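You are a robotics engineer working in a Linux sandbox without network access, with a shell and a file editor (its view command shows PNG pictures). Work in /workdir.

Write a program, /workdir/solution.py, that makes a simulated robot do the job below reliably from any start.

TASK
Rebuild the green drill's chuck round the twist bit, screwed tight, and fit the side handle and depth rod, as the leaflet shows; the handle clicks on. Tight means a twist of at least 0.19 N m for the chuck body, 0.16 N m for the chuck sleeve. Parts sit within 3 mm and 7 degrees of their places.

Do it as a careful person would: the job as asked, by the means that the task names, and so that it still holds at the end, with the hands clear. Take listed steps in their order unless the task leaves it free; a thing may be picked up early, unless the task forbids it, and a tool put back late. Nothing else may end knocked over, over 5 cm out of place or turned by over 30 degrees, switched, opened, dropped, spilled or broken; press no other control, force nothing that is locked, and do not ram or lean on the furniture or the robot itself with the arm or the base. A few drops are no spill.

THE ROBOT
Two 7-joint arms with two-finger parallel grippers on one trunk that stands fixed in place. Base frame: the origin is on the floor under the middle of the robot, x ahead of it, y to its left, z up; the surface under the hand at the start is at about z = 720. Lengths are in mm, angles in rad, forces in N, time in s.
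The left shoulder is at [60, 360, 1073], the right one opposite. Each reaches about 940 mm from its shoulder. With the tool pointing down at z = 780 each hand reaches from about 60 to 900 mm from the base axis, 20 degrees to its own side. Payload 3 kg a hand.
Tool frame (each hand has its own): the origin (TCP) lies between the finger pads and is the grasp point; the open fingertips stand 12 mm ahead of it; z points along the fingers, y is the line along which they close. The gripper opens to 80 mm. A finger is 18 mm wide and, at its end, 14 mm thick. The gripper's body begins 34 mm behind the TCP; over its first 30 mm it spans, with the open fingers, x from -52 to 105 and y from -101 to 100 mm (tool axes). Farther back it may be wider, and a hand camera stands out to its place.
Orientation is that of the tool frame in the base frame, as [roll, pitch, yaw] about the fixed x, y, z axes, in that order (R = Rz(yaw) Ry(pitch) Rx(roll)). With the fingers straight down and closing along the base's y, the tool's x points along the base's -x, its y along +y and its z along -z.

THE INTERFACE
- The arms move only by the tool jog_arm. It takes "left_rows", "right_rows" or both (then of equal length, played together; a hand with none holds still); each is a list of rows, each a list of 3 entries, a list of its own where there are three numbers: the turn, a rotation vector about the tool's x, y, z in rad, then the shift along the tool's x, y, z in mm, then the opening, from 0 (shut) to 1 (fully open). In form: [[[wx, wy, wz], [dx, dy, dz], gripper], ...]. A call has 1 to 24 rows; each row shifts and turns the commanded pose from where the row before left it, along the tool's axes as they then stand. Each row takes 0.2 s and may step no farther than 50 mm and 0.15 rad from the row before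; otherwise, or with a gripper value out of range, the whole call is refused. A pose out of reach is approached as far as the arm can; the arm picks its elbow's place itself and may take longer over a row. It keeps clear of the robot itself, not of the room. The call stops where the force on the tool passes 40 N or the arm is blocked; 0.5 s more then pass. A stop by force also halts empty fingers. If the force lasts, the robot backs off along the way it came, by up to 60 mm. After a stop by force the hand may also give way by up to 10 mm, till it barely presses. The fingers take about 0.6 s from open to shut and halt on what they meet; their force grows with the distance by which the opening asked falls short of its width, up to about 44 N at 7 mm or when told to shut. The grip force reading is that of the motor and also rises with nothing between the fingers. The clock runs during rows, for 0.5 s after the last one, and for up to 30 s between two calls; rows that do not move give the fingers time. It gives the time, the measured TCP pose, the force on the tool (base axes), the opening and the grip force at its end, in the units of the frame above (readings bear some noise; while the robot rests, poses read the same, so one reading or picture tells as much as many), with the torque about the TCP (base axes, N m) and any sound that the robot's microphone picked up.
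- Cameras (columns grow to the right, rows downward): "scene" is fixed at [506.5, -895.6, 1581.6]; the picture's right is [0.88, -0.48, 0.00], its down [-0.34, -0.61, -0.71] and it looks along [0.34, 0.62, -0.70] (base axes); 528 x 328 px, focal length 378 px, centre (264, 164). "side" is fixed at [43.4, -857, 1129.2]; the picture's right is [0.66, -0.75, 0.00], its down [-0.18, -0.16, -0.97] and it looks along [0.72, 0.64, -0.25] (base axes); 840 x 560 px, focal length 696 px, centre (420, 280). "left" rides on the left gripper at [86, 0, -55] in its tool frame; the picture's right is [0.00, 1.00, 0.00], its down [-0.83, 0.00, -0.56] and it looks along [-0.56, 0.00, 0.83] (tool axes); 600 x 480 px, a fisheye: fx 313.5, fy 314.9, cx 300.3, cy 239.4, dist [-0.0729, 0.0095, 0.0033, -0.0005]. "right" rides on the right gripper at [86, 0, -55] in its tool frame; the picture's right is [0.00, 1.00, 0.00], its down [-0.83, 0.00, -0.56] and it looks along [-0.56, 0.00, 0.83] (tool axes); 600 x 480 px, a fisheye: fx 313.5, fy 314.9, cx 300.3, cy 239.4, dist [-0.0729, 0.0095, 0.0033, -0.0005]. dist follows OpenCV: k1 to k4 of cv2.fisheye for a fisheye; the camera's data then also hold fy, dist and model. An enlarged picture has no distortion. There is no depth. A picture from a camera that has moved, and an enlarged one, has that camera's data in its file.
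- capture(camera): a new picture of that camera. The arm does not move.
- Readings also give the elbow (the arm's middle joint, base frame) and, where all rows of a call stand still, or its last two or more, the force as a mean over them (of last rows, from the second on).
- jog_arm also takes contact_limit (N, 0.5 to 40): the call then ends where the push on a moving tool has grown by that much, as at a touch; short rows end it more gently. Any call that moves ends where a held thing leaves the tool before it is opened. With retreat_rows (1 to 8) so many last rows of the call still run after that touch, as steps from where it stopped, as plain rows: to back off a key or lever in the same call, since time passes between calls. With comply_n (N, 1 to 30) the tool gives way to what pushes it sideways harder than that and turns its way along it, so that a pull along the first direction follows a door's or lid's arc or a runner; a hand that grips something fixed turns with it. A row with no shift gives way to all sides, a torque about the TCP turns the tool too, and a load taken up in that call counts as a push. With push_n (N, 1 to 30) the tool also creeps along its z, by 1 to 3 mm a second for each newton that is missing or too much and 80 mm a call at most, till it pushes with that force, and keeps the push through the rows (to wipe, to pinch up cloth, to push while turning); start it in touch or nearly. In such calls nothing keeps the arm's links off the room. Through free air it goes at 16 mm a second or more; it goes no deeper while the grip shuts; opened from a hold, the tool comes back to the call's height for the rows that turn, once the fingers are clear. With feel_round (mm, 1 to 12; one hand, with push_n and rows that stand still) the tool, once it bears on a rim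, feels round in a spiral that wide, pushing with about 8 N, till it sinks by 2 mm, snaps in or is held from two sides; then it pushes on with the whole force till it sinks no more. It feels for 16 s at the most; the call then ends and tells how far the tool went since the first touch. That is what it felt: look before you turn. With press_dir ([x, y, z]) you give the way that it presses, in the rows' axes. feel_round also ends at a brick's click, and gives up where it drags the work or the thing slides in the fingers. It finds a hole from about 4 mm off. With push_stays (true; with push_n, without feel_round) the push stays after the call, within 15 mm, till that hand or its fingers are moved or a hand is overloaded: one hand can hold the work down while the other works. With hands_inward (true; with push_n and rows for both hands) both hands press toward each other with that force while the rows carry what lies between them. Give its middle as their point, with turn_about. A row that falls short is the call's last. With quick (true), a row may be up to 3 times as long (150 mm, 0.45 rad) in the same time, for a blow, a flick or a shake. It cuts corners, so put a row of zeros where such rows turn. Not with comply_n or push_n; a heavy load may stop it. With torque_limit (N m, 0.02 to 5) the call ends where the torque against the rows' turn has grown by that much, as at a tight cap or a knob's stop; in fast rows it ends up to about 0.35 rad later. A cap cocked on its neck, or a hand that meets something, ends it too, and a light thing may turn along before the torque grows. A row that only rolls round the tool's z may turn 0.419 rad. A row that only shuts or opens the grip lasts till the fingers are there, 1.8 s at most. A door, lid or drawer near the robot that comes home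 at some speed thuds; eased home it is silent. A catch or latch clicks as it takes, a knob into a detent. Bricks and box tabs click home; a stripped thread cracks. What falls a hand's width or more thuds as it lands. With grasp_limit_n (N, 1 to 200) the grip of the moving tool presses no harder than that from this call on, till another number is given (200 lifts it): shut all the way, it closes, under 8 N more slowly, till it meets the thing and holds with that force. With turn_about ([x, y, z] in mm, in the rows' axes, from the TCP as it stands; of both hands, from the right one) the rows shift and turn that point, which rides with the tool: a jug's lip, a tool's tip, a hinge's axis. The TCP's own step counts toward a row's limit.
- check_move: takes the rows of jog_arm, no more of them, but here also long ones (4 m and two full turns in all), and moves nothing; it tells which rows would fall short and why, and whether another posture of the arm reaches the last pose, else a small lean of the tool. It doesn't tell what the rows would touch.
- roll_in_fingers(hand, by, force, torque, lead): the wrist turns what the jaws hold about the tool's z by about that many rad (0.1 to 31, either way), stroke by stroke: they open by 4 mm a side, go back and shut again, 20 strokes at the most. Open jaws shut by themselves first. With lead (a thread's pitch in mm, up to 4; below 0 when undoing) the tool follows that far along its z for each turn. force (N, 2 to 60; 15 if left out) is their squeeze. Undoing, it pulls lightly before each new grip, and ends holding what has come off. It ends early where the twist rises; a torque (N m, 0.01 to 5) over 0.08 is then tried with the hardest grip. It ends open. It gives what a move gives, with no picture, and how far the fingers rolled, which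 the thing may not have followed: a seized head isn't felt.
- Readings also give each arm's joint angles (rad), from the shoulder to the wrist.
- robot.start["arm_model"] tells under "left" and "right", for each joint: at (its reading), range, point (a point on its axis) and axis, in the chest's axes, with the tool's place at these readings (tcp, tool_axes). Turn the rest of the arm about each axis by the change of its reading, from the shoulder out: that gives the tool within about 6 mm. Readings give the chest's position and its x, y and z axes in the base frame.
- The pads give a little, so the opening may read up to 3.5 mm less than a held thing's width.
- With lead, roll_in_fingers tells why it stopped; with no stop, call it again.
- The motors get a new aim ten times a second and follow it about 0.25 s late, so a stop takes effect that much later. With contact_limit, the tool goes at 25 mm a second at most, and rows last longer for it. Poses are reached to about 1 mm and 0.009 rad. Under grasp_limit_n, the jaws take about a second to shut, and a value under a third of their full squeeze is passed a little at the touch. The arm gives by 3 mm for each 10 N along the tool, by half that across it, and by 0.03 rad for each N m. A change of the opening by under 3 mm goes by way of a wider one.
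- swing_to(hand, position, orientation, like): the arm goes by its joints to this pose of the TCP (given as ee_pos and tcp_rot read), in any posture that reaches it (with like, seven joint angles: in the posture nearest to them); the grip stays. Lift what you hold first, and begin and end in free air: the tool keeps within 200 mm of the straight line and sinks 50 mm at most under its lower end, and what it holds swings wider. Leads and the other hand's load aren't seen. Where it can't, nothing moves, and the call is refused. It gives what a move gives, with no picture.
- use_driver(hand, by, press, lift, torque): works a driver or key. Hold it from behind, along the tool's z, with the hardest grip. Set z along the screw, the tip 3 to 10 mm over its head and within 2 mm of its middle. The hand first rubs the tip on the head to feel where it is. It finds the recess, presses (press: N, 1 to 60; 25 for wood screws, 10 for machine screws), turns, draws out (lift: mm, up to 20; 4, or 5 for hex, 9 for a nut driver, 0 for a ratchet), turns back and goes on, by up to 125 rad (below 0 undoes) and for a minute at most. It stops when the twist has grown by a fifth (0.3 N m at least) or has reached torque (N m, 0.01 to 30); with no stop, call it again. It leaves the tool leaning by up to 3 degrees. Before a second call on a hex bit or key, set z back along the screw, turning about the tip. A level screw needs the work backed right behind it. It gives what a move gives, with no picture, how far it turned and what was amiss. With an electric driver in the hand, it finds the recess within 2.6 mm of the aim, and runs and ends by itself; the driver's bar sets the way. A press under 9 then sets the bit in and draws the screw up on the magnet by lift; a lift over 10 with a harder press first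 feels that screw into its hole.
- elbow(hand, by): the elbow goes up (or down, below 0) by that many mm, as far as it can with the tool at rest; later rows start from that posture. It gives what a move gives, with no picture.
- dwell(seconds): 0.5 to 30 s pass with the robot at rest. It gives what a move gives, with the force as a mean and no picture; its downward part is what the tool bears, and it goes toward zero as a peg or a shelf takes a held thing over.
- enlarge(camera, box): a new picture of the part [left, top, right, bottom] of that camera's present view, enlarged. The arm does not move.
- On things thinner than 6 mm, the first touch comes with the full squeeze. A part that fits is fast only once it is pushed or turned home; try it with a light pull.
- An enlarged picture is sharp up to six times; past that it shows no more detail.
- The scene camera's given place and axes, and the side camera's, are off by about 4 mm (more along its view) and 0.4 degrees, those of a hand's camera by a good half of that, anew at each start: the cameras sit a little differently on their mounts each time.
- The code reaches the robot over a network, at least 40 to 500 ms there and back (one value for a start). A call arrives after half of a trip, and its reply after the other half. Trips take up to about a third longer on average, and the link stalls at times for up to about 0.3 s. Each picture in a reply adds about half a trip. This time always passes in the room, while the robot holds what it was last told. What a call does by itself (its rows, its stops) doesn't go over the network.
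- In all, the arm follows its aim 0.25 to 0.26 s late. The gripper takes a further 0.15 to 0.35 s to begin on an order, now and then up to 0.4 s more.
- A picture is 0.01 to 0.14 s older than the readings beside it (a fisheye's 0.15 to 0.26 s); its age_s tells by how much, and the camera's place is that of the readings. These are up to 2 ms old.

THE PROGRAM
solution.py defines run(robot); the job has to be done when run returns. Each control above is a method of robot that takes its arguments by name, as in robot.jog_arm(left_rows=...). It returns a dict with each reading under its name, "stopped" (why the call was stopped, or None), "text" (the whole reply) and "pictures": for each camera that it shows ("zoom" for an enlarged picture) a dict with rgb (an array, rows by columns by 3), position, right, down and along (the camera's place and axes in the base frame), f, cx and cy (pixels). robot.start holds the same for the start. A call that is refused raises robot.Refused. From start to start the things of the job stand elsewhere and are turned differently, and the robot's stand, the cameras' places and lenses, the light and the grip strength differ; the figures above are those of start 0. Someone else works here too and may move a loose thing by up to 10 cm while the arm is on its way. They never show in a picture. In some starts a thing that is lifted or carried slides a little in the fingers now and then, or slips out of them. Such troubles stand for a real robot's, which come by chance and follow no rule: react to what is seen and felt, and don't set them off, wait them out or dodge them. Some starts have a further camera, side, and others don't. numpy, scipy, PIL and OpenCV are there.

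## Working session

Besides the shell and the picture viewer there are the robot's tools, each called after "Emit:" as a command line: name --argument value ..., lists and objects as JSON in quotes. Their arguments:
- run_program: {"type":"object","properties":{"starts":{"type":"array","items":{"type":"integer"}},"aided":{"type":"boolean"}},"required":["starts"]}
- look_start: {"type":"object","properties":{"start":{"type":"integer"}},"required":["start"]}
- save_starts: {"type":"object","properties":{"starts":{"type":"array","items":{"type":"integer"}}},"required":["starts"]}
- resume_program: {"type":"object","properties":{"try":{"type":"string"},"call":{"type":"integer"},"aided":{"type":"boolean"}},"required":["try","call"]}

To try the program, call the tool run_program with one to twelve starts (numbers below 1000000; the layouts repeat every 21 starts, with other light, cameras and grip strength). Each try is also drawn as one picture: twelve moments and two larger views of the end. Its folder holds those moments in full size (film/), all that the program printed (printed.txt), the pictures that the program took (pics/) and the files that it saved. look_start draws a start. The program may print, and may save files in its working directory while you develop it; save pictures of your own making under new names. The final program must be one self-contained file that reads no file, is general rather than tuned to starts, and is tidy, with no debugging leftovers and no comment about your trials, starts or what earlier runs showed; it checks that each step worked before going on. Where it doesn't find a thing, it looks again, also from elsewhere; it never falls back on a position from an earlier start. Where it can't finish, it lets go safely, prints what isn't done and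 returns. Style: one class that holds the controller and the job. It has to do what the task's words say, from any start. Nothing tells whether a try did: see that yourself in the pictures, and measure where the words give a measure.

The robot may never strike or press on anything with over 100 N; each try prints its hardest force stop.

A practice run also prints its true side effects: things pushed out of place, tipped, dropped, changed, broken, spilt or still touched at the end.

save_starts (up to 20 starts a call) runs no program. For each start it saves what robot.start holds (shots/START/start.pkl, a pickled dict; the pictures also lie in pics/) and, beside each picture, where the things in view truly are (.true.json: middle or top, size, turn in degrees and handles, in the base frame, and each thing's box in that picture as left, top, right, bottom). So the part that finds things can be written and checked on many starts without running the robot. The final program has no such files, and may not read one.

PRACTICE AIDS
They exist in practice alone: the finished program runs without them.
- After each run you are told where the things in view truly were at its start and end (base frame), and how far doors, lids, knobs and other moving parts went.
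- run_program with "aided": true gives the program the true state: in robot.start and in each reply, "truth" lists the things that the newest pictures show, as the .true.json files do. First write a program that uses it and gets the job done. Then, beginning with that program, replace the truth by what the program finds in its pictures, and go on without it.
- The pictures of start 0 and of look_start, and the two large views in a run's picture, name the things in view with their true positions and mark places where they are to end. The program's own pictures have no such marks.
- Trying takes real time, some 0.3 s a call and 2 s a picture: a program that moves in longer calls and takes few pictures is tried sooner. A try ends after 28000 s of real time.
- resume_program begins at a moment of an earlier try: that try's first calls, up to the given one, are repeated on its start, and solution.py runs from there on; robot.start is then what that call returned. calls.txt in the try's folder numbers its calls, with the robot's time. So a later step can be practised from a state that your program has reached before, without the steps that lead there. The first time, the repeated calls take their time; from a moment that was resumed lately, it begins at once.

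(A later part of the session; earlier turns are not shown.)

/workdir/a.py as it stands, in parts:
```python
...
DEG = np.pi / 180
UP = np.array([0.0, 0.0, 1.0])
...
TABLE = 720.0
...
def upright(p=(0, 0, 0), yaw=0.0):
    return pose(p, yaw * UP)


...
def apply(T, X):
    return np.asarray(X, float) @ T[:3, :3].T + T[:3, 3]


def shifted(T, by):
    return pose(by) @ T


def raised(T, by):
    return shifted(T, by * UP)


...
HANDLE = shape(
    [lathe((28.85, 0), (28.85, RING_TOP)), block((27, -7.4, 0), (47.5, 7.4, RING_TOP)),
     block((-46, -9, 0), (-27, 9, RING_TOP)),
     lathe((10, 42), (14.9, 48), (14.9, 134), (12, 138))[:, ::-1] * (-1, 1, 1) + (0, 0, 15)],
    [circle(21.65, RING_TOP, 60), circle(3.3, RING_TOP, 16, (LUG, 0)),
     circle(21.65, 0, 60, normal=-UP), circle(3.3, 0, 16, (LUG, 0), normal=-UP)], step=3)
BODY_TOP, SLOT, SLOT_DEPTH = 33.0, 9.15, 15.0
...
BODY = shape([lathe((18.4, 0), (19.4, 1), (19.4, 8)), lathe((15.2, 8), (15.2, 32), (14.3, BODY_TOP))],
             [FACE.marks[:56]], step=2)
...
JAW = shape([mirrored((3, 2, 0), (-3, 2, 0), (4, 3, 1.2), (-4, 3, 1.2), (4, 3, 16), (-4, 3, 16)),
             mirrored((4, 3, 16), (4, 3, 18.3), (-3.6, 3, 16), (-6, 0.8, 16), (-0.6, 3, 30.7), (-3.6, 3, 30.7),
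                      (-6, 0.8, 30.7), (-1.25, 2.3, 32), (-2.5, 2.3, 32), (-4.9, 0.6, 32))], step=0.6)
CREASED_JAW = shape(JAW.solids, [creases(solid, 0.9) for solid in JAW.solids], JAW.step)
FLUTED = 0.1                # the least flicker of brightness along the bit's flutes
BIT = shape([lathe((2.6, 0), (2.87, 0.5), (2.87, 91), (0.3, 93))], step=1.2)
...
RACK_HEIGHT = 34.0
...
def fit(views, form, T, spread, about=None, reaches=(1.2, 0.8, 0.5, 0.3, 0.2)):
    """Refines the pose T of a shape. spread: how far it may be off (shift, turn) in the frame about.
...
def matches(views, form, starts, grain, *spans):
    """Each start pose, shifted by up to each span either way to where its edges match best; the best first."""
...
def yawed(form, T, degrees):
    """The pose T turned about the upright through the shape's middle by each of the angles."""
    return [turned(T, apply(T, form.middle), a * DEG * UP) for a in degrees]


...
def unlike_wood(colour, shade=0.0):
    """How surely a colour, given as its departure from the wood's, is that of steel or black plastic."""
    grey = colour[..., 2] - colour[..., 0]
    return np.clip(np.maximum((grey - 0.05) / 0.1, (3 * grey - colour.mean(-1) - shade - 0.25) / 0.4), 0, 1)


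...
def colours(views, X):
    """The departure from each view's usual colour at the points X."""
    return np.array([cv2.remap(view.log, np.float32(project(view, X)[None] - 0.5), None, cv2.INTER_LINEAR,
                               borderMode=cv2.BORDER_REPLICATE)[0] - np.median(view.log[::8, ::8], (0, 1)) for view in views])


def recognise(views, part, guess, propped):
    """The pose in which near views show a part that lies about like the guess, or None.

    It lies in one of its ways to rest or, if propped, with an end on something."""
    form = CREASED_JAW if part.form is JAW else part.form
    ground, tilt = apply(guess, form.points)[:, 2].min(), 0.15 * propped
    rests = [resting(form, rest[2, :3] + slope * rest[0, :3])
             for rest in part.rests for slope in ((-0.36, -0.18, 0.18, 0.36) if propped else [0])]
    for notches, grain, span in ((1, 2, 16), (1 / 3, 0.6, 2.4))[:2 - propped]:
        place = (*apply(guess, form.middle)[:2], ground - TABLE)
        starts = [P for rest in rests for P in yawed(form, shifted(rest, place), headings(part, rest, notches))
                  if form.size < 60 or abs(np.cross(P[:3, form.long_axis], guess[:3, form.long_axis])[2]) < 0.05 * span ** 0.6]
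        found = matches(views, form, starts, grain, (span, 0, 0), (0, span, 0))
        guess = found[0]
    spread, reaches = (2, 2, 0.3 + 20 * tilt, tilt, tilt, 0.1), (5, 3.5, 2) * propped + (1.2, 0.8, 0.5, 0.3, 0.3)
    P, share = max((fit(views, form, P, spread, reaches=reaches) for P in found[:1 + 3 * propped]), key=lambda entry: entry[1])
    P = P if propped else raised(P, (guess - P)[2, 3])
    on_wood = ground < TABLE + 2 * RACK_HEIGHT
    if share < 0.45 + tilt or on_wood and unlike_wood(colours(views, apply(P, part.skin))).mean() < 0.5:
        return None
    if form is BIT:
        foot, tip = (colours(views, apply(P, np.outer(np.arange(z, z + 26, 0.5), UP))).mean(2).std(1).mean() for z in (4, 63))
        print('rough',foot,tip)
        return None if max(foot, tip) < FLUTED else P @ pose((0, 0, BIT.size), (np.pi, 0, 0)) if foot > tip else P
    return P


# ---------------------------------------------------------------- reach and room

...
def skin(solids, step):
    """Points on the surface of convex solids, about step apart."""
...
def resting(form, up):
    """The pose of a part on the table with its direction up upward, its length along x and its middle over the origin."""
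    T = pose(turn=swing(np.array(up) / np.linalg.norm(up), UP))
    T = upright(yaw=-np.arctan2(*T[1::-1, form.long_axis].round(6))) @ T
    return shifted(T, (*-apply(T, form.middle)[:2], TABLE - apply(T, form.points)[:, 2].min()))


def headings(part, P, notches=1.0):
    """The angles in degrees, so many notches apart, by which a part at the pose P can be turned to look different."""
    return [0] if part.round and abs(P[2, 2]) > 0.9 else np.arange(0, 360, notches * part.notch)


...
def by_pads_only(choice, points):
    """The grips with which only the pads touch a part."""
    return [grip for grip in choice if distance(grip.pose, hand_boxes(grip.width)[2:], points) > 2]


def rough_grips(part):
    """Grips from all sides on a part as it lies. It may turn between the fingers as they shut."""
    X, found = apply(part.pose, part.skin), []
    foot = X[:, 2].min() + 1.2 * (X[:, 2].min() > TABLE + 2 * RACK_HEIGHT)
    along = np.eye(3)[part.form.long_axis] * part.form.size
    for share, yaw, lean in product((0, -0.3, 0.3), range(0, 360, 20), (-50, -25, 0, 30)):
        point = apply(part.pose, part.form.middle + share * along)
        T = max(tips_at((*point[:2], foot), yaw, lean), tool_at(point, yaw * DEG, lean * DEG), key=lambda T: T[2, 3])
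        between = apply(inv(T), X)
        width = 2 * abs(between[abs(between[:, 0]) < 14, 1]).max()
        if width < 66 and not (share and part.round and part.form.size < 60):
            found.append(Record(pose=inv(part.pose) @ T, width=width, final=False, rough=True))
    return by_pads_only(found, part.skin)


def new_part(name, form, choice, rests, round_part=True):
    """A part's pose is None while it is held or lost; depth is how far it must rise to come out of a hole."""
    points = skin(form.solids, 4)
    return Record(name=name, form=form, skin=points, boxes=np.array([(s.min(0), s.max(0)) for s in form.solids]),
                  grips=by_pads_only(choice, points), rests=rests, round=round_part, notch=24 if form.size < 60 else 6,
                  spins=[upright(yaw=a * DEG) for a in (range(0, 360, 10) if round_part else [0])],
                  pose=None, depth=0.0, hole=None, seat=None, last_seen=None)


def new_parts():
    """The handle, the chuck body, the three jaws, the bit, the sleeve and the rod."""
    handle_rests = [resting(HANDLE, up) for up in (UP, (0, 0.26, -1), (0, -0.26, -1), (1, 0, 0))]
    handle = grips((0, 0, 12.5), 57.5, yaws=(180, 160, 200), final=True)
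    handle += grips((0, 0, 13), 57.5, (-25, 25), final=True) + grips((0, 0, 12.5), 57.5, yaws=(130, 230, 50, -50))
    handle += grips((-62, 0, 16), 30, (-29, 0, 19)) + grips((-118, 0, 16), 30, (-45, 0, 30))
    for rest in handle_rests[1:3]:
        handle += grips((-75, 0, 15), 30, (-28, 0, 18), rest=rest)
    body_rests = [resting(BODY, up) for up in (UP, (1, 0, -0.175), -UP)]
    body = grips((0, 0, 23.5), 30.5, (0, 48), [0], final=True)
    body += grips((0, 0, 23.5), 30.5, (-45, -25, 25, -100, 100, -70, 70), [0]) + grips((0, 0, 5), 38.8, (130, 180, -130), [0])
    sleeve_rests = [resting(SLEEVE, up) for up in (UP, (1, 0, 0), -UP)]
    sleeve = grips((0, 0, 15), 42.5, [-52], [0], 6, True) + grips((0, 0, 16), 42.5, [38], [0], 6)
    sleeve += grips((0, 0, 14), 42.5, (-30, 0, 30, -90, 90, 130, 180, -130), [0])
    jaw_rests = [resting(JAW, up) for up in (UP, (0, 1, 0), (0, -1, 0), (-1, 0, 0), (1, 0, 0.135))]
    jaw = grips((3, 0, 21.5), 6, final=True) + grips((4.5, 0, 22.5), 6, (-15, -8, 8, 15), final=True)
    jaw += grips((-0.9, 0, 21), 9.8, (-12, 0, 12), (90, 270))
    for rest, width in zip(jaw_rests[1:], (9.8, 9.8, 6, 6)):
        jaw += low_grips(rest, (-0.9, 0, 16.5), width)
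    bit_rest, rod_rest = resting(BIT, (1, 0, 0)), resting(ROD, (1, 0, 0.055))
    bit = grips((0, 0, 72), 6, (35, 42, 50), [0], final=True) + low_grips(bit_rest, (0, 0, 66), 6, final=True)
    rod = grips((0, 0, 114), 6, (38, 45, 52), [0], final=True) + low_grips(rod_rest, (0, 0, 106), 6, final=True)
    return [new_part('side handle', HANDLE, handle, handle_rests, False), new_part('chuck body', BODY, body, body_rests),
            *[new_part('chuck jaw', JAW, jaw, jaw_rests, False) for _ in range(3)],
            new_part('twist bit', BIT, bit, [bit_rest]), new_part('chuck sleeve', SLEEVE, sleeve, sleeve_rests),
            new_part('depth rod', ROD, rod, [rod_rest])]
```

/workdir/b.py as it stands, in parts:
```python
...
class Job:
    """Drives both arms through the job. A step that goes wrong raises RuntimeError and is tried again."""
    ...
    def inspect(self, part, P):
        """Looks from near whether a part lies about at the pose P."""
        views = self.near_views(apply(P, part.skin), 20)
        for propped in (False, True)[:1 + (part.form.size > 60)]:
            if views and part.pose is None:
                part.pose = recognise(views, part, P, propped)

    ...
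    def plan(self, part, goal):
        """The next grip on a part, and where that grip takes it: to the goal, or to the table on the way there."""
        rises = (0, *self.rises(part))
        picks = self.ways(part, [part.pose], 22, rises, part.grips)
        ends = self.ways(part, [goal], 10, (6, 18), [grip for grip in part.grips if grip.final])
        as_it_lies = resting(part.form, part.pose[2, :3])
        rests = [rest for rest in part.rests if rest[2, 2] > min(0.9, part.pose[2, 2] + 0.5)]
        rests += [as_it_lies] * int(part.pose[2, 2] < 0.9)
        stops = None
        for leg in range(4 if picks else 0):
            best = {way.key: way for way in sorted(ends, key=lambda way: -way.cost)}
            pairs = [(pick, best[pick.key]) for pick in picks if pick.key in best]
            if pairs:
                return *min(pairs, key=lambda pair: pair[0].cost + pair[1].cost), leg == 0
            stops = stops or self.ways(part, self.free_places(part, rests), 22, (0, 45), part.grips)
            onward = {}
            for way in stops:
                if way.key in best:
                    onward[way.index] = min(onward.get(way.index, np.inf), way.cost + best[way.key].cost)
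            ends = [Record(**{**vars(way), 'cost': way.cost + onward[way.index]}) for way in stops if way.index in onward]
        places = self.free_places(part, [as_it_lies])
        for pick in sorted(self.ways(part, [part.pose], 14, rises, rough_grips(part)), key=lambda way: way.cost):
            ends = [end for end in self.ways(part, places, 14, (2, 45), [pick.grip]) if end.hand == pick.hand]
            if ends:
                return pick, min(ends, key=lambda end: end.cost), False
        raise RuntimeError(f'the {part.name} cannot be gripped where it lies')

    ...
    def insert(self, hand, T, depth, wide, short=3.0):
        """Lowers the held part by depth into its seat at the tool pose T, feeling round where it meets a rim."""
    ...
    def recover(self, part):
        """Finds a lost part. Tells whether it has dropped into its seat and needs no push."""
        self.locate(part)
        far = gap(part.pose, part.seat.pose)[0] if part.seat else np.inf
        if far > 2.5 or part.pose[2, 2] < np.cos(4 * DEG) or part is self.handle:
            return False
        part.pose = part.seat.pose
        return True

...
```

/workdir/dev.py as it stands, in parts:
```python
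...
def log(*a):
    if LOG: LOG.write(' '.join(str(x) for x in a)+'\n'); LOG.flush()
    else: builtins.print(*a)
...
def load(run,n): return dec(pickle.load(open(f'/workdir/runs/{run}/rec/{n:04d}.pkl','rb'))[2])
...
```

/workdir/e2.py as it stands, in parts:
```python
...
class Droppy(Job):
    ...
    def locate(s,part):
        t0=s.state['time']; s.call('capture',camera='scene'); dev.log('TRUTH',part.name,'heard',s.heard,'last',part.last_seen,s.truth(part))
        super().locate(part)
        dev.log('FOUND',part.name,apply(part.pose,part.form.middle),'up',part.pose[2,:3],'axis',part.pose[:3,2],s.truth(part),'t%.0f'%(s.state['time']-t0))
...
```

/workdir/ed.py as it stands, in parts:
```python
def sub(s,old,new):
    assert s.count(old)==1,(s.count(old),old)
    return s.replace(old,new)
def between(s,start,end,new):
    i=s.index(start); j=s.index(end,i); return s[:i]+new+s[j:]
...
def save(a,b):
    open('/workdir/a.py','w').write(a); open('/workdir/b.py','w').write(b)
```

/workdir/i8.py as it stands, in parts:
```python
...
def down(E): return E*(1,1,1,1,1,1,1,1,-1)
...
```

```bash
cd /workdir && cat dev.py e2.py solution.py build.sh ed.py; cat p1.py p3.py
```

```text
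"""dev harness: records replies, logs to log.txt, draws overlays"""
import pickle, os, time, sys, glob, traceback, shutil, builtins, numpy as np, cv2
import main
from main import *
np.set_printoptions(precision=2, suppress=True, linewidth=220)
LOG=None
def log(*a):
    if LOG: LOG.write(' '.join(str(x) for x in a)+'\n'); LOG.flush()
    else: builtins.print(*a)
def dec(r):
    for p in r.get('pictures',{}).values(): p['rgb']=cv2.imdecode(p['rgb'],1)
    return r
def load(run,n): return dec(pickle.load(open(f'/workdir/runs/{run}/rec/{n:04d}.pkl','rb'))[2])
def views(run): return pickle.load(open(f'/workdir/runs/{run}/views.pkl','rb'))
def view(run,n,V=None):
    d=(V or views(run))[n]; p=list(load(run,n)['pictures'].values())[0]
    return view_of(p,d['camera'],d['hiders']),d
def fmt(T): return f"{T[:3,3]} yaw{np.degrees(yaw_of(T)):.1f} tilt{np.degrees(np.arccos(np.clip(T[2,2],-1,1))):.1f}"
class Rec:
    """records replies; replays the first `upto` calls of run `src` before going live"""
    def __init__(s, robot, src=None, upto=0, save=True):
        s._r=robot; s.n=0; s.src=src and f'/workdir/runs/{src}'; s.upto=upto; s.save=save; s.truth={}; s.cpu=time.process_time()
        s.Refused=robot.Refused if robot is not None else type('Refused',(Exception,),{})
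        s.start=pickle.load(open(f'{s.src}/rec/start.pkl','rb')) if src else robot.start
        if save: os.makedirs('rec',exist_ok=True); pickle.dump(s.start,open('rec/start.pkl','wb'))
    def __getattr__(s,name):
        def f(**kw):
            s.n+=1; cpu=time.process_time()-s.cpu
            if s.n<=s.upto:
                fn=f'{s.src}/rec/{s.n:04d}.pkl'
                if not os.path.exists(fn): raise SystemExit('end of record')
                n0,k0,r=pickle.load(open(fn,'rb'))
                if n0!=name: raise SystemExit(f'replay differs at {s.n}: {n0} vs {name}')
                if s.save: os.link(fn,f'rec/{s.n:04d}.pkl')
                dec(r)
            else:
                try: r=getattr(s._r,name)(**kw)
                except s.Refused as e: log('REFUSED',name,e); s.n-=1; raise
                if s.save:
                    c=dict(r); c['pictures']={k:{**p,'rgb':cv2.imencode('.png',p['rgb'])[1]} for k,p in r.get('pictures',{}).items()}
                    pickle.dump((name,kw,c),open(f'rec/{s.n:04d}.pkl','wb'))
            s.t=r.get('time',0)
            if name not in('enlarge','capture') and not (name=='dwell' and kw['seconds']<=.5):
                h=kw.get('hand') or ('left' if 'left_rows' in kw else 'right')
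                o=' '.join(f"{k.replace('_rows','').replace('contact_limit','cl')}={len(v) if 'rows' in k else v}" for k,v in kw.items() if k not in('press_dir','like','orientation','position'))
                ex=[l for l in r['text'].split('\n') if not l.startswith(('time','left','right','chest','stops so far'))]
                ex=' | '.join(ex); ex=ex.replace(' (left hand)','').replace(' (right hand)','')
                if 'changed by as much' in ex: ex=ex[:ex.index('the force on the tool changed')]+'CONTACT'+(ex[ex.index('heard'):] if 'heard' in ex else '')
                fr=sys._getframe(1); st=[]
                while fr:
                    if fr.f_code.co_filename.endswith('main.py') and fr.f_code.co_name not in('call','jog','play','go','run','attempt'): st.append(fr.f_code.co_name)
                    fr=fr.f_back
                log(f"#{s.n} t={r.get('time')} {'<'.join(st[:2])} {'' if name=='jog_arm' else name} {o} p={r.get(h+'_ee_pos')} F={r.get(h+'_ft_force')} Mz={r.get(h+'_moment')[2]} w={r.get(h+'_width')} {'cpu%.1f'%cpu if cpu>1.5 else ''} {ex[:330]}".replace(', ',' '))
            if r.get('truth'): s.last_truth=r['truth']
            s.cpu=time.process_time()
            return r
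        return f
def overlay(view,form,T,text=''):
    im=(255*(np.clip(np.exp(view.log)-12,0,255)[:,:,::-1]/255.)**.7).astype(np.uint8).copy()
    for u,v in project(view,apply(T,seen_edges(view,form,T)[:,:3]))-.5:
        if abs(u)<3000 and abs(v)<3000: cv2.circle(im,(int(u*16),int(v*16)),20,(0,255,0),-1,cv2.LINE_AA,4)
    cv2.putText(im,text,(4,im.shape[0]-10),0,.7,(0,255,255),2)
    return im
NAMES={'HANDLE':'handle','BODY':'body','FACE':'body','SLEEVE':'sleeve','JAW':'jaw','BIT':'bit','ROD':'rod'}
def form_name(form):
    for k,v in vars(main).items():
        if v is form: return k
    for k in NAMES:
        v=getattr(main,k)
        if form.solids and v.solids and form.solids[0] is v.solids[0]: return k
    return 'X'
def true_of(rec,name,near):
    c=[t for t in getattr(rec,'last_truth',[]) if name in t['name']]
    return min(c,key=lambda t:np.linalg.norm(near-t['centre'])) if c else None
def rig(rec,pics=True):
    fit0=main.fit
    def fit1(views,form,T,*a,**k):
        P,share=fit0(views,form,T,*a,**k); nm=form_name(form); who=sys._getframe(1).f_code.co_name
        if who=='measure': who=sys._getframe(2).f_code.co_name
        txt=''
        if nm in NAMES:
            full=getattr(main,'BODY' if nm=='FACE' else nm).points; c=apply(P,(full.min(0)+full.max(0))/2); t=true_of(rec,NAMES[nm],c)
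            if t: txt=f"err{np.round(c-t['centre'],1)} true yaw{t['yaw']} tilt{t['tilt']} z{t['foot_top_z']}"
        log('  fit',rec.n,who,nm,fmt(P),f'share={share:.2f}',txt)
        if pics:
            os.makedirs('ov',exist_ok=True)
            for i,v in enumerate(views): cv2.imwrite(f'ov/{rec.n:04d}_{who}_{nm}{i}.jpg',overlay(v,form,P,f'{share:.2f}'))
        return P,share
    main.fit=fit1
    def say(*a): log('>>>',rec.n,*a); builtins.print(f'#{rec.n} t={rec.t}',*a)
    main.print=say
    pic0=Job.picture; rec.views={}
    def pic1(self,hand,*a,**k):
        v=pic0(self,hand,*a,**k); fr=sys._getframe(1); st=[]
        while fr: st.append(fr.f_code.co_name); fr=fr.f_back
        rec.views[rec.n]=dict(hand=hand,camera=v.camera,hiders=v.hiders,T=self.tool(hand),hold=self.held and self.held.hold,part=self.held and self.held.part.name,stack=st,truth=getattr(rec,'last_truth',None),width=self.width(hand))
        if pics: pickle.dump(rec.views,open('views.pkl','wb'))
        return v
    Job.picture=pic1
    plan0=Job.plan
    def plan1(self,part,*a,**k):
        t0=time.process_time(); r=plan0(self,part,*a,**k); w,e=r[:2]
        log('  plan',part.name,w.hand,'grip',([g is w.grip for g in part.grips]+[True]).index(True),'at',np.round(split(w.hand,w.place@w.grip.pose)/([1]*3+[DEG]*4)),'to',np.round(split(w.hand,e.place@w.grip.pose)/([1]*3+[DEG]*4)),r[2],f'{w.cost:.2f} {e.cost:.2f} cpu{time.process_time()-t0:.1f}')
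        return r
    Job.plan=plan1
def go(robot,src=None,upto=0,job=None):
    global LOG
    LOG=open('log.txt','w'); shutil.copy('/workdir/main.py','main_used.py')
    rec=Rec(robot,src,upto); rig(rec)
    try: (job or Job)(rec).run()
    except Exception: log(traceback.format_exc()); builtins.print(traceback.format_exc()[-500:])
    log('END t',rec.t,'cpu',time.process_time())
if __name__=='__main__':
    rec=Rec(None,sys.argv[1],10**6,save=False); os.chdir('/workdir/tmp'); rig(rec); Job(rec).run()
# dev: the real job with induced drops
from dev import *
import dev, os
class Droppy(Job):
    p=.55; skip_screw=True; most=2
    def __init__(s,r):
        super().__init__(r); s.t_drop=None; s.rng=np.random.default_rng(); s.count={}
    def take(s,part,*a):
        super().take(part,*a); n=s.count.get(id(part),0)
        s.t_drop=s.state['time']+s.rng.uniform(1.0,11) if s.rng.random()<s.p and n<s.most else None
    def call(s,control,**kw):
        h=s.held
        if h and s.t_drop and 'push_n' not in kw and 'grasp_limit_n' not in kw:
            key=h.hand+'_rows'; left=s.t_drop-s.state['time']; rows=kw.get(key)
            if left<0 or rows and left<.2*len(rows):
                w=min(1,(h.grip.width+6)/80); k=max(0,int(left/.2))
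                if not rows: kw={key:[[[0]*3,[0]*3,w]]*2}
                else:
                    rows=rows+[[[0]*3,[0]*3,0]]*4; kw={**kw,key:(rows[:k]+[[r[0],r[1],w] for r in rows[k:k+4]])[:24]}
                s.t_drop=None; s.held=None; s.opening[h.hand]=80*w; s.count[id(h.part)]=s.count.get(id(h.part),0)+1
                super().call('jog_arm',**kw); P=s.tool(h.hand)@h.hold
                dev.log('DROP',h.part.name,fmt(P),'last_leg',h.last_leg)
                s.lose(h.part,P,'slipped (induced)')
        return super().call(control,**kw)
    def truth(s,part):
        nm=part.name.split()[1]
        return [(t['centre'],t['yaw'],t['tilt'],t['foot_top_z']) for t in getattr(s.robot,'last_truth',[]) if nm in t['name']]
    def locate(s,part):
        t0=s.state['time']; s.call('capture',camera='scene'); dev.log('TRUTH',part.name,'heard',s.heard,'last',part.last_seen,s.truth(part))
        super().locate(part)
        dev.log('FOUND',part.name,apply(part.pose,part.form.middle),'up',part.pose[2,:3],'axis',part.pose[:3,2],s.truth(part),'t%.0f'%(s.state['time']-t0))
    def attempt(s,step,*parts):
        s.troubles=[]
        for _ in range(7):
            try:
                if s.troubles: s.back_off()
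                for part in parts:
                    if part.pose is None and not s.held: s.locate(part)
                step(*parts); return None
            except (RuntimeError,s.robot.Refused) as e:
                t=str(e); main.print('Trouble:',t); s.troubles.append(t)
                if 'nowhere' in t or 'cannot be' in t or 'slipped' not in t and s.troubles.count(t)==2: break
        dev.log('GIVEUP',step.__name__,t)
        if s.held:
            try: s.back_off(); h=s.held.hand; s.travel(h,tool_at((600,-560*SIDE[h],790))); s.held=None; s.grip(h,80)
            except RuntimeError: s.held=None
        return t
    def run(s):
        if s.attempt(s.survey): return
        if s.attempt(s.fit_handle,s.handle): s.handle.pose=None
        ok=not s.attempt(s.set_body,s.body)
        if not ok: return
        if s.skip_screw: s.body.pose=s.measure('right' if s.tool('right')[0,3]>600 else 'left',FACE,s.body.pose,1.5,range(0,120,4),height=.7)[0]
        elif s.attempt(s.screw_body,s.body): return
        for j in s.jaws: s.attempt(s.fit_jaw,j)
        s.attempt(s.fit_bit,s.bit)
        if not s.attempt(s.set_sleeve,s.sleeve):
            if not s.skip_screw: s.attempt(s.screw_sleeve,s.sleeve)
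        else: s.sleeve.pose=None
        if s.handle.pose is not None and s.sleeve.pose is not None: s.attempt(s.fit_rod,s.rod)
        s.attempt(s.finish)
import sys; sys.path.insert(0,'/workdir')
import dev, e2
def run(robot):
    dev.go(robot,job=e2.Droppy)
#!/bin/bash
cd /workdir; cat a.py b.py > main.py; python -m pyflakes main.py 2>/dev/null; python -c "import main"
def sub(s,old,new):
    assert s.count(old)==1,(s.count(old),old)
    return s.replace(old,new)
def between(s,start,end,new):
    i=s.index(start); j=s.index(end,i); return s[:i]+new+s[j:]
a=open('/workdir/a.py').read(); b=open('/workdir/b.py').read()
def save(a,b):
    open('/workdir/a.py','w').write(a); open('/workdir/b.py','w').write(b)
# offline planner test on all layouts
import pickle,json,glob,time,sys
from dev import *
LEAF={0:(932,-462,-88),1:(974,-264,-97),2:(968,-440,-93),3:(888,-409,-90),4:(962,-430,-104),5:(968,-458,-79),6:(967,-513,-99),7:(961,-274,-96),8:(1005,-288,-92),9:(901,-393,-105),10:(864,-381,-100),11:(952,-420,-85),12:(1035,-435,-90),13:(900,-285,-100),14:(944,-317,-99),15:(884,-285,-85),16:(882,-368,-102),17:(998,-392,-89),18:(965,-390,-104),19:(959,-380,-75)}
def setup(n):
    st=pickle.load(open(f'shots/{n}/start.pkl','rb')); j=Job(Record(start=st))
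    tr={t['name']:t for t in json.load(open(f'shots/{n}/pics/000_scene.true.json'))['things']}
    off=100 if n in(1,7,8,9,15,17) else 50 if n in (4,13,19) else 0
    drill=j.drill=upright((780,-130+off,940),-90*DEG); rack=j.rack=upright((800,130+off,754),-90*DEG); leaflet=upright((*LEAF[n][:2],720),LEAF[n][2]*DEG)
    j.bulk = [apply(drill, s) for s in DRILL_BULK] + [apply(rack, BURR), apply(leaflet, LEAFLET_BULK)]
    boards = [apply(drill, PLATE) - 3 * UP, apply(rack, RACK_BULK) - 3 * UP]
    j.fixtures = np.vstack([skin(j.bulk[:-1] + boards, 6), skin(j.bulk[-1:], 12) - 12 * leaflet[:3, 1]])
    for part, hole in zip([*j.jaws, j.bit, j.rod], HOLES): part.pose, part.depth = rack @ pose(hole), -hole[2]
    t=tr['side handle']; j.handle.pose=upright((*t['centre'][:2],720),t['yaw']*DEG)@pose((45.3,0,0))
    j.body.pose=upright((*tr['chuck body']['centre'][:2],720)); j.sleeve.pose=upright((*tr['chuck sleeve']['centre'][:2],720))
    def play(hand,poses,**o):
        T=poses[-1]; j.state[hand+'_ee_pos']=T[:3,3]; j.state[hand+'_tcp_rot']=Rot.from_matrix(T[:3,:3]).as_euler('xyz'); j.rows+=len(poses)
        r=j.clearance(hand,poses,j.width(hand),j.obstacles())[0]; j.minroom=min(j.minroom,r.min())
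        if r.min()<2: print('   low',hand,len(poses),r.argmin(),r.min(),split(hand,poses[r.argmin()]))
    j.play=play; j.rows=0; j.minroom=99
    for h in SIDE: play(h,[HOME[h]])
    j.check_hold=lambda *a: None
    return j
def sim(j,part,goal,rise,hands=None):
    txt=''
    for _ in range(4):
        w,e,last=j.plan(part,goal); h=w.hand
        a=split(h,w.place@w.grip.pose); b=split(h,e.place@w.grip.pose)
        j.minroom=99; j.opening[h]=min(80,w.grip.width+22); j.state[h+'_width']=j.opening[h]
        j.travel(h,raised(w.place@w.grip.pose,j.rises(part)[0])); d=part.depth; part.pose=None; part.depth=0
        j.held=Record(hand=h,part=part,grip=w.grip,hold=inv(w.grip.pose),place=e.place,last_leg=last); j.state[h+'_width']=w.grip.width
        j.play(h,[raised(w.place@w.grip.pose,d+14 if d else 45)]); j.hover(rise if last else 45,*([1] if part is j.bit or part is j.rod else []))
        j.held=None; part.pose=e.place; j.opening[h]=j.state[h+'_width']=min(80,w.grip.width+16); j.play(h,[j.within_reach(h,raised(e.place@w.grip.pose,25))])
        txt+=f" {h[0]}{([g is w.grip for g in part.grips]+[True]).index(True)}({a[6]/DEG:.0f}>{b[6]/DEG:.0f} c{w.cost:.1f},{e.cost:.1f} r{j.minroom:.0f})"
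        if last: return txt
if __name__=='__main__':
  for n in map(int,sys.argv[1:]):
    j=setup(n); D=j.drill; B=upright(D[:3,3]+3.85*UP,n*17*DEG); t0=time.time(); out=[]
    goals=[(D@pose((0,0,-22)),52,None),(raised(B,6),22,j.stroke(185,-88)),*[(B@upright(yaw=k*120*DEG)@pose((SLOT,0,24)),36,None) for k in range(3)],(raised(B,18),46,None),(raised(B,16),104,j.stroke(192,117)),(D@pose((LUG,0,-22+RING_TOP-30)),45,None)]
    for part,(g,r,hs) in zip(j.parts,goals):
        try: out.append(part.name.split()[1]+sim(j,part,g,r,hs))
        except RuntimeError as e: out.append('FAIL '+str(e)); j.held=None; [j.play(h,[HOME[h]]) for h in SIDE]
        part.pose=B if part is j.body else raised(g,-6) if 'jaw' in part.name else g
    print(n,f'{time.time()-t0:.0f}s rows{j.rows}',' | '.join(out),flush=True)
# offline planner test with dropped parts
from p1 import *
rng=np.random.default_rng(int(sys.argv[1]))
for n in map(int,sys.argv[2:]):
    j=setup(n); D=j.drill; B=upright(D[:3,3]+3.85*UP,n*17*DEG)
    goals=[(D@pose((0,0,-22)),52),(raised(B,6),22),*[(B@upright(yaw=k*120*DEG)@pose((SLOT,0,24)),36) for k in range(3)],(raised(B,18),46),(raised(B,16),104),(D@pose((LUG,0,-22+RING_TOP-30)),45)]
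    for part,(g,r) in zip(j.parts,goals):
        for _ in range(50):
            k=rng.integers(min(1,len(part.rests)-1),len(part.rests)); yaw=rng.uniform(-180,180); at=np.r_[rng.normal(655,35),D[1,3]+rng.uniform(-100,250),0]
            P=shifted(yawed(part.form,part.rests[k],[yaw])[0],at)
            if cKDTree(j.obstacles(part)[:,:2]).query(apply(P,part.skin)[:,:2])[0].min()>2: break
        part.pose,part.depth=P,0; t0=time.time()
        try: txt=sim(j,part,g,r)
        except RuntimeError as e: txt='FAIL '+str(e); j.held=None; [j.play(h,[HOME[h]]) for h in SIDE]
        print(n,part.name,'rest',k,at[:2].round(),'yaw%.0f'%yaw,f'{time.time()-t0:.0f}s',txt,flush=True)
        part.pose=B if part is j.body else raised(g,-6) if 'jaw' in part.name else g
```

```bash
cd /workdir && cat i5.py
```

```text
# near-view identification test
from p1 import *
import main
C=pickle.load(open('tmp/cases19.pkl','rb'))
PN={'JAW':'chuck jaw','BIT':'twist bit','HANDLE':'side handle','BODY':'chuck body','SLEEVE':'chuck sleeve','ROD':'depth rod'}
def get(i):
    c=C[i]; V=views(c['run']); vs=[view(c['run'],n,V)[0] for n in c['ns']]
    j=setup(int(c['run'].split('start')[1])%21); part=[p for p in j.parts if p.name==PN[c['form']]][0]
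    return c,vs,j,part
if __name__=='__main__':
  fit0=main.fit; sh=[]
  def fit1(*a,**k):
      r=fit0(*a,**k); sh.append(round(r[1],2)); return r
  main.fit=fit1
  for i in (map(int,sys.argv[1:]) if sys.argv[1:] else range(len(C))):
    c,vs,j,part=get(i); t=c['t']; place=c['aim'].copy(); place[2]=np.nan_to_num(j.ground(place))
    true=t and np.linalg.norm(place[:2]-t['centre'][:2])<20+.15*part.form.size
    if not sys.argv[1:] and not true and i%3 and c['form']!='BIT': continue
    yaw=0
    if part.form.size>60:
        L=[l for l in open(f"runs/{c['run']}/log.txt") if l.startswith(f"  fit {c['ns'][-1]} inspect")]; l=max(L,key=lambda l:float(l.split('share=')[1][:4]))
        yaw=float(l.split('yaw')[1].split()[0])+4+(90 if c['form']=='BIT' else 0)
        if true: place[:2]=np.array(t['centre'][:2])+(5,-7); yaw=t['yaw']+5+(90 if c['form']=='BIT' else 0)
    G=yawed(part.form,shifted(part.rests[0],place),[yaw])[0]
    t0=time.process_time(); sh.clear(); P=recognise(vs,part,G,False)
    if P is None and part.form.size>60: P=recognise(vs,part,G,True)
    print(i,c['run'][4:],c['form'],'TRUE' if true else 'none',*sh,P is not None and (apply(P,part.form.middle).round(1),'yaw%.0f'%np.degrees(yaw_of(P)),P[:3,2]),true and (t['centre'],t['yaw'],t['tilt']),f'{time.process_time()-t0:.1f}s',flush=True)
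    if sys.argv[1:] and P is not None: cv2.imwrite(f'tmp/o{i}.png',np.hstack([cv2.resize(overlay(v,part.form,P),(480,480)) for v in vs]))
```

```bash
cd /workdir && cat > /tmp/e.py <<'EOF'
import sys; sys.path.insert(0,'/workdir')
from ed import *
a=between(a,"def recognise(views, part, guess, propped):","# ---------------------------------------------------------------- reach and room",'''def recognise(views, part, guess, propped):
    """The pose in which near views show a part that lies about like the guess, or None.

    It lies in one of its ways to rest or, if propped, with an end on something."""
    form = CREASED_JAW if part.form is JAW else part.form
    ground, tilt = apply(guess, form.points)[:, 2].min(), 0.15 * propped
    rests = [resting(form, rest[2, :3] + slope * rest[0, :3])
             for rest in part.rests for slope in ((-0.36, -0.18, 0.18, 0.36) if propped else [0])]
    for notches, grain, span, swerve in ((1, 2, 16, 0.26), (1 / 3, 0.6, 2.4, 0.085))[:2 - propped]:
        place = (*apply(guess, form.middle)[:2], ground - TABLE)
        starts = [P for rest in rests for P in yawed(form, shifted(rest, place), headings(part, rest, notches))
                  if not part.long or abs(np.cross(P[:3, form.long_axis], guess[:3, form.long_axis])[2]) < swerve]
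        found = matches(views, form, starts, grain, (span, 0, 0), (0, span, 0))
        guess = found[0]
    spread, reaches = (2, 2, 0.3 + 20 * tilt, tilt, tilt, 0.1), (5, 3.5, 2) * propped + (1.2, 0.8, 0.5, 0.3, 0.3)
    P, share = max((fit(views, form, P, spread, reaches=reaches) for P in found[:1 + 3 * propped]), key=lambda entry: entry[1])
    P = P if propped else raised(P, (guess - P)[2, 3])
    on_wood = ground < TABLE + 2 * RACK_HEIGHT
    if share < (0.7 if form is HANDLE else 0.45 + tilt) or on_wood and unlike_wood(colours(views, apply(P, part.skin))).mean() < 0.5:
        return None
    if form is BIT:
        foot, tip = (colours(views, apply(P, np.outer(np.arange(z, z + 26, 0.5), UP))).mean(2).std(1).mean() for z in (4, 63))
        print('rough',foot,tip)
        return None if max(foot, tip) < FLUTED else P @ pose((0, 0, BIT.size), (np.pi, 0, 0)) if foot > tip else P
    return P


''')
a=sub(a,"not (share and part.round and part.form.size < 60)","not (share and part.round and not part.long)")
a=between(a,"def new_part(name","def new_parts():",'''def new_part(name, form, choice, rests, stands=()):
    """rests: how it may come to lie; stands: how else it can be set down.

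    A part's pose is None while it is held or lost; depth is how far it must rise to come out of a hole."""
    points, is_round, is_long = skin(form.solids, 4), form is not HANDLE and form is not JAW, form.size > 60
    return Record(name=name, form=form, skin=points, boxes=np.array([(s.min(0), s.max(0)) for s in form.solids]),
                  grips=by_pads_only(choice, points), rests=rests, stands=[*rests, *stands], round=is_round, long=is_long,
                  notch=6 if is_long else 24, spins=[upright(yaw=a * DEG) for a in range(0, 360, 10 if is_round else 360)],
                  pose=None, depth=0.0, hole=None, seat=None, last_seen=None)


''')
a=sub(a,"(UP, (0, 0.26, -1), (0, -0.26, -1), (1, 0, 0))]","(UP, (0, 0.26, -1), (0, -0.26, -1))]")
a=sub(a,"for rest in handle_rests[1:3]:","for rest in handle_rests[1:]:")
a=sub(a,"""    return [new_part('side handle', HANDLE, handle, handle_rests, False), new_part('chuck body', BODY, body, body_rests),
            *[new_part('chuck jaw', JAW, jaw, jaw_rests, False) for _ in range(3)],
""","""    return [new_part('side handle', HANDLE, handle, handle_rests, [resting(HANDLE, (1, 0, 0))]),
            new_part('chuck body', BODY, body, body_rests), *[new_part('chuck jaw', JAW, jaw, jaw_rests) for _ in range(3)],
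""")
b=sub(b,"(False, True)[:1 + (part.form.size > 60)]","(False, True)[:1 + part.long]")
b=sub(b,"rests = [rest for rest in part.rests if rest[2, 2] > min","rests = [rest for rest in part.stands if rest[2, 2] > min")
b=sub(b,"        part.pose = part.seat.pose\n","        part.pose, part.depth = part.seat.pose, 0\n")
save(a,b)
s=open('/workdir/e2.py').read()
s=sub(s,"""                for part in parts:
                    if part.pose is None and not s.held: s.locate(part)
                step(*parts); return None
""","""                if not any(part.pose is None and not s.held and s.recover(part) for part in parts): step(*parts)
                else: dev.log('INSEAT')
                return None
""")
open('/workdir/e2.py','w').write(s)
s=open('/workdir/p1.py').read()
s=sub(s,"pose((SLOT,0,24)),36,None)","pose((SLOT,0,18)),42,None)"); s=sub(s,"""raised(g,-6) if 'jaw' in part.name else g""","g")
s=sub(s,"(raised(B,6),22,","(raised(B,5.5),23,")
s=sub(s,"19:(959,-380,-75)}","19:(959,-380,-75),20:(960,-300,-92)}")
s=sub(s,"""    st=pickle.load(open(f'shots/{n}/start.pkl','rb')); j=Job(Record(start=st))
    tr={t['name']:t for t in json.load(open(f'shots/{n}/pics/000_scene.true.json'))['things']}
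    off=100 if n in(1,7,8,9,15,17) else""","""    st=pickle.load(open(f'shots/{n%20}/start.pkl','rb')); j=Job(Record(start=st))
    tr={t['name']:t for t in json.load(open(f'shots/{n%20}/pics/000_scene.true.json'))['things']}
    if n==20: tr={'side handle':dict(centre=(822,76),yaw=13),'chuck body':dict(centre=(700,-173)),'chuck sleeve':dict(centre=(591,-185))}
    off=100 if n in(1,7,8,9,15,17,20) else""")
open('/workdir/p1.py','w').write(s)
s=open('/workdir/p3.py').read()
s=sub(s,"pose((SLOT,0,24)),36)","pose((SLOT,0,18)),42)"); s=sub(s,"""raised(g,-6) if 'jaw' in part.name else g""","g")
open('/workdir/p3.py','w').write(s)
EOF
python /tmp/e.py && ./build.sh && export OMP_NUM_THREADS=1 OPENBLAS_NUM_THREADS=1 && (timeout 560 python p1.py 0 1 2 3 4 5 6 7 8 9 > tmp/p1a.txt 2>&1 & timeout 560 python p1.py 20 10 11 12 13 14 15 16 17 18 19 > tmp/p1b.txt 2>&1; wait); cat tmp/p1a.txt tmp/p1b.txt
```

```text
0 107s rows716 handle r1(26>70 c0.7,0.5 r13) | body r0(-0>-0 c0.4,0.2 r11) | jaw l0(-90>0 c0.6,1.6 r11) r4(-0>-0 c0.4,0.8 r11) | jaw l12(0>-90 c0.6,1.8 r10) r8(-0>-60 c0.4,0.8 r11) | jaw l12(0>-90 c0.6,1.8 r7) r8(-0>60 c0.4,0.8 r11) | bit l0(-60>-20 c0.4,0.4 r8) | sleeve r0(70>-80 c1.1,0.8 r10) | rod l2(-60>10 c0.6,0.9 r9)
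1 101s rows667 handle l11(16>-120 c0.6,1.9 r14) r1(40>70 c0.7,0.5 r13) | body r0(-0>-3 c0.4,0.4 r11) | jaw l5(-90>17 c0.7,1.2 r10) | jaw l12(0>-90 c0.6,1.8 r10) l8(0>-43 c0.4,0.8 r11) | jaw l12(0>-90 c0.6,1.8 r7) r8(-0>77 c0.4,0.8 r11) | bit l0(-60>-3 c0.4,0.4 r8) | sleeve r0(-80>-83 c1.1,0.8 r10) | rod l3(-60>20 c0.4,0.6 r8)
2 114s rows721 handle r14(120>60 c0.6,1.8 r14) r1(40>70 c0.7,0.5 r13) | body r0(-0>4 c0.4,0.2 r11) | jaw l0(-90>0 c0.6,1.7 r11) r4(-0>34 c0.4,0.8 r11) | jaw l12(0>-90 c0.6,1.7 r10) r8(-0>-26 c0.4,0.7 r11) | jaw l12(0>-90 c0.6,1.8 r7) r8(-0>94 c0.4,0.8 r11) | bit l0(-50>-16 c0.4,0.4 r8) | sleeve r0(-100>-76 c1.2,0.8 r10) | rod l2(-60>10 c0.6,0.9 r9)
3 104s rows716 handle r0(-58>90 c0.9,0.5 r13) | body r0(-0>1 c0.4,0.2 r11) | jaw l0(-90>0 c0.6,1.7 r11) r4(-0>51 c0.4,0.8 r11) | jaw l12(0>-90 c0.6,1.7 r10) r8(-0>-9 c0.4,0.7 r11) | jaw l12(0>-90 c0.6,1.8 r7) r8(-0>111 c0.4,0.8 r11) | bit l0(-60>-19 c0.4,0.4 r8) | sleeve r0(-80>-79 c1.1,0.8 r10) | rod l2(-60>10 c0.6,0.9 r9)
4 105s rows667 handle l16(-56>-120 c0.6,1.9 r14) r1(40>70 c0.7,0.5 r13) | body r0(60>-2 c0.4,0.2 r11) | jaw l0(-90>0 c0.6,1.7 r11) r4(-0>68 c0.4,0.9 r11) | jaw l12(0>-90 c0.6,1.7 r10) r8(-0>8 c0.4,0.7 r11) | jaw l12(0>-90 c0.6,1.9 r7) r7(-0>128 c0.4,0.9 r11) | bit l0(-60>-2 c0.4,0.4 r8) | FAIL the chuck sleeve cannot be gripped where it lies | rod l3(-60>10 c0.4,0.8 r6)
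20 107s rows556 FAIL the side handle cannot be gripped where it lies | body r0(-0>-0 c0.8,0.4 r11) | jaw l5(-90>-20 c0.7,1.1 r10) | jaw l12(0>-90 c0.6,2.0 r10) l8(0>-80 c0.4,1.0 r11) | jaw l12(0>-90 c0.6,1.8 r7) r8(-0>40 c0.4,0.8 r11) | bit l0(-60>0 c0.4,0.4 r8) | sleeve r0(-20>-80 c1.1,0.8 r10) | rod l3(-60>20 c0.4,0.5 r8)
10 125s rows764 handle r14(92>60 c0.6,1.8 r14) r1(40>70 c0.7,0.5 r13) | body r0(-0>0 c0.4,0.2 r11) | jaw l11(0>-0 c0.5,1.5 r10) r8(90>-10 c0.5,0.6 r12) | jaw l12(0>-90 c0.6,1.8 r10) r8(-0>110 c0.4,0.8 r11) | jaw l12(0>30 c0.6,1.9 r7) r4(-60>50 c0.6,0.8 r11) | bit l0(-60>-20 c0.4,0.4 r8) | sleeve r0(130>-80 c1.2,0.8 r9) | rod l2(-60>10 c0.6,0.9 r9)
11 122s rows823 handle l7(-50>-10 c0.7,2.0 r13) r2(-40>110 c0.8,0.5 r13) | body r0(-0>-3 c0.4,0.2 r11) | jaw l11(0>-0 c0.5,1.5 r10) r8(90>7 c0.5,0.6 r12) | jaw l14(-180>-0 c0.7,1.7 r10) r3(90>-53 c0.5,0.8 r10) | jaw l12(0>30 c0.6,1.9 r7) r3(-60>67 c0.5,0.9 r11) | bit l0(-60>-13 c0.4,0.4 r8) | sleeve r0(90>-83 c1.1,0.8 r10) | rod l2(-60>10 c0.6,0.9 r9)
12 102s rows752 handle r2(-33>110 c0.7,0.5 r13) | body r0(-0>4 c0.4,0.2 r11) | jaw l11(0>-0 c0.5,1.5 r10) r8(90>24 c0.5,0.6 r12) | jaw l14(-180>-0 c0.7,1.8 r10) r3(90>-36 c0.5,0.8 r10) | jaw l12(0>30 c0.6,1.9 r7) r3(-60>84 c0.5,0.8 r11) | bit l0(-60>-16 c0.4,0.4 r8) | sleeve r0(-0>-76 c1.1,0.8 r10) | rod l2(-60>10 c0.6,0.9 r9)
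13 94s rows775 handle r2(-53>110 c0.8,0.5 r13) | body r0(-0>1 c0.4,0.2 r11) | jaw l11(0>-60 c0.5,1.6 r10) r8(30>41 c0.5,0.6 r12) | jaw l14(-180>-60 c0.7,1.8 r10) r4(30>-19 c0.5,0.9 r11) | jaw l12(0>-90 c0.6,1.9 r7) r7(-0>-79 c0.4,0.9 r11) | bit l0(-60>1 c0.4,0.4 r8) | sleeve r0(100>-79 c1.1,0.8 r10) | rod l3(-60>10 c0.4,0.8 r6)
```

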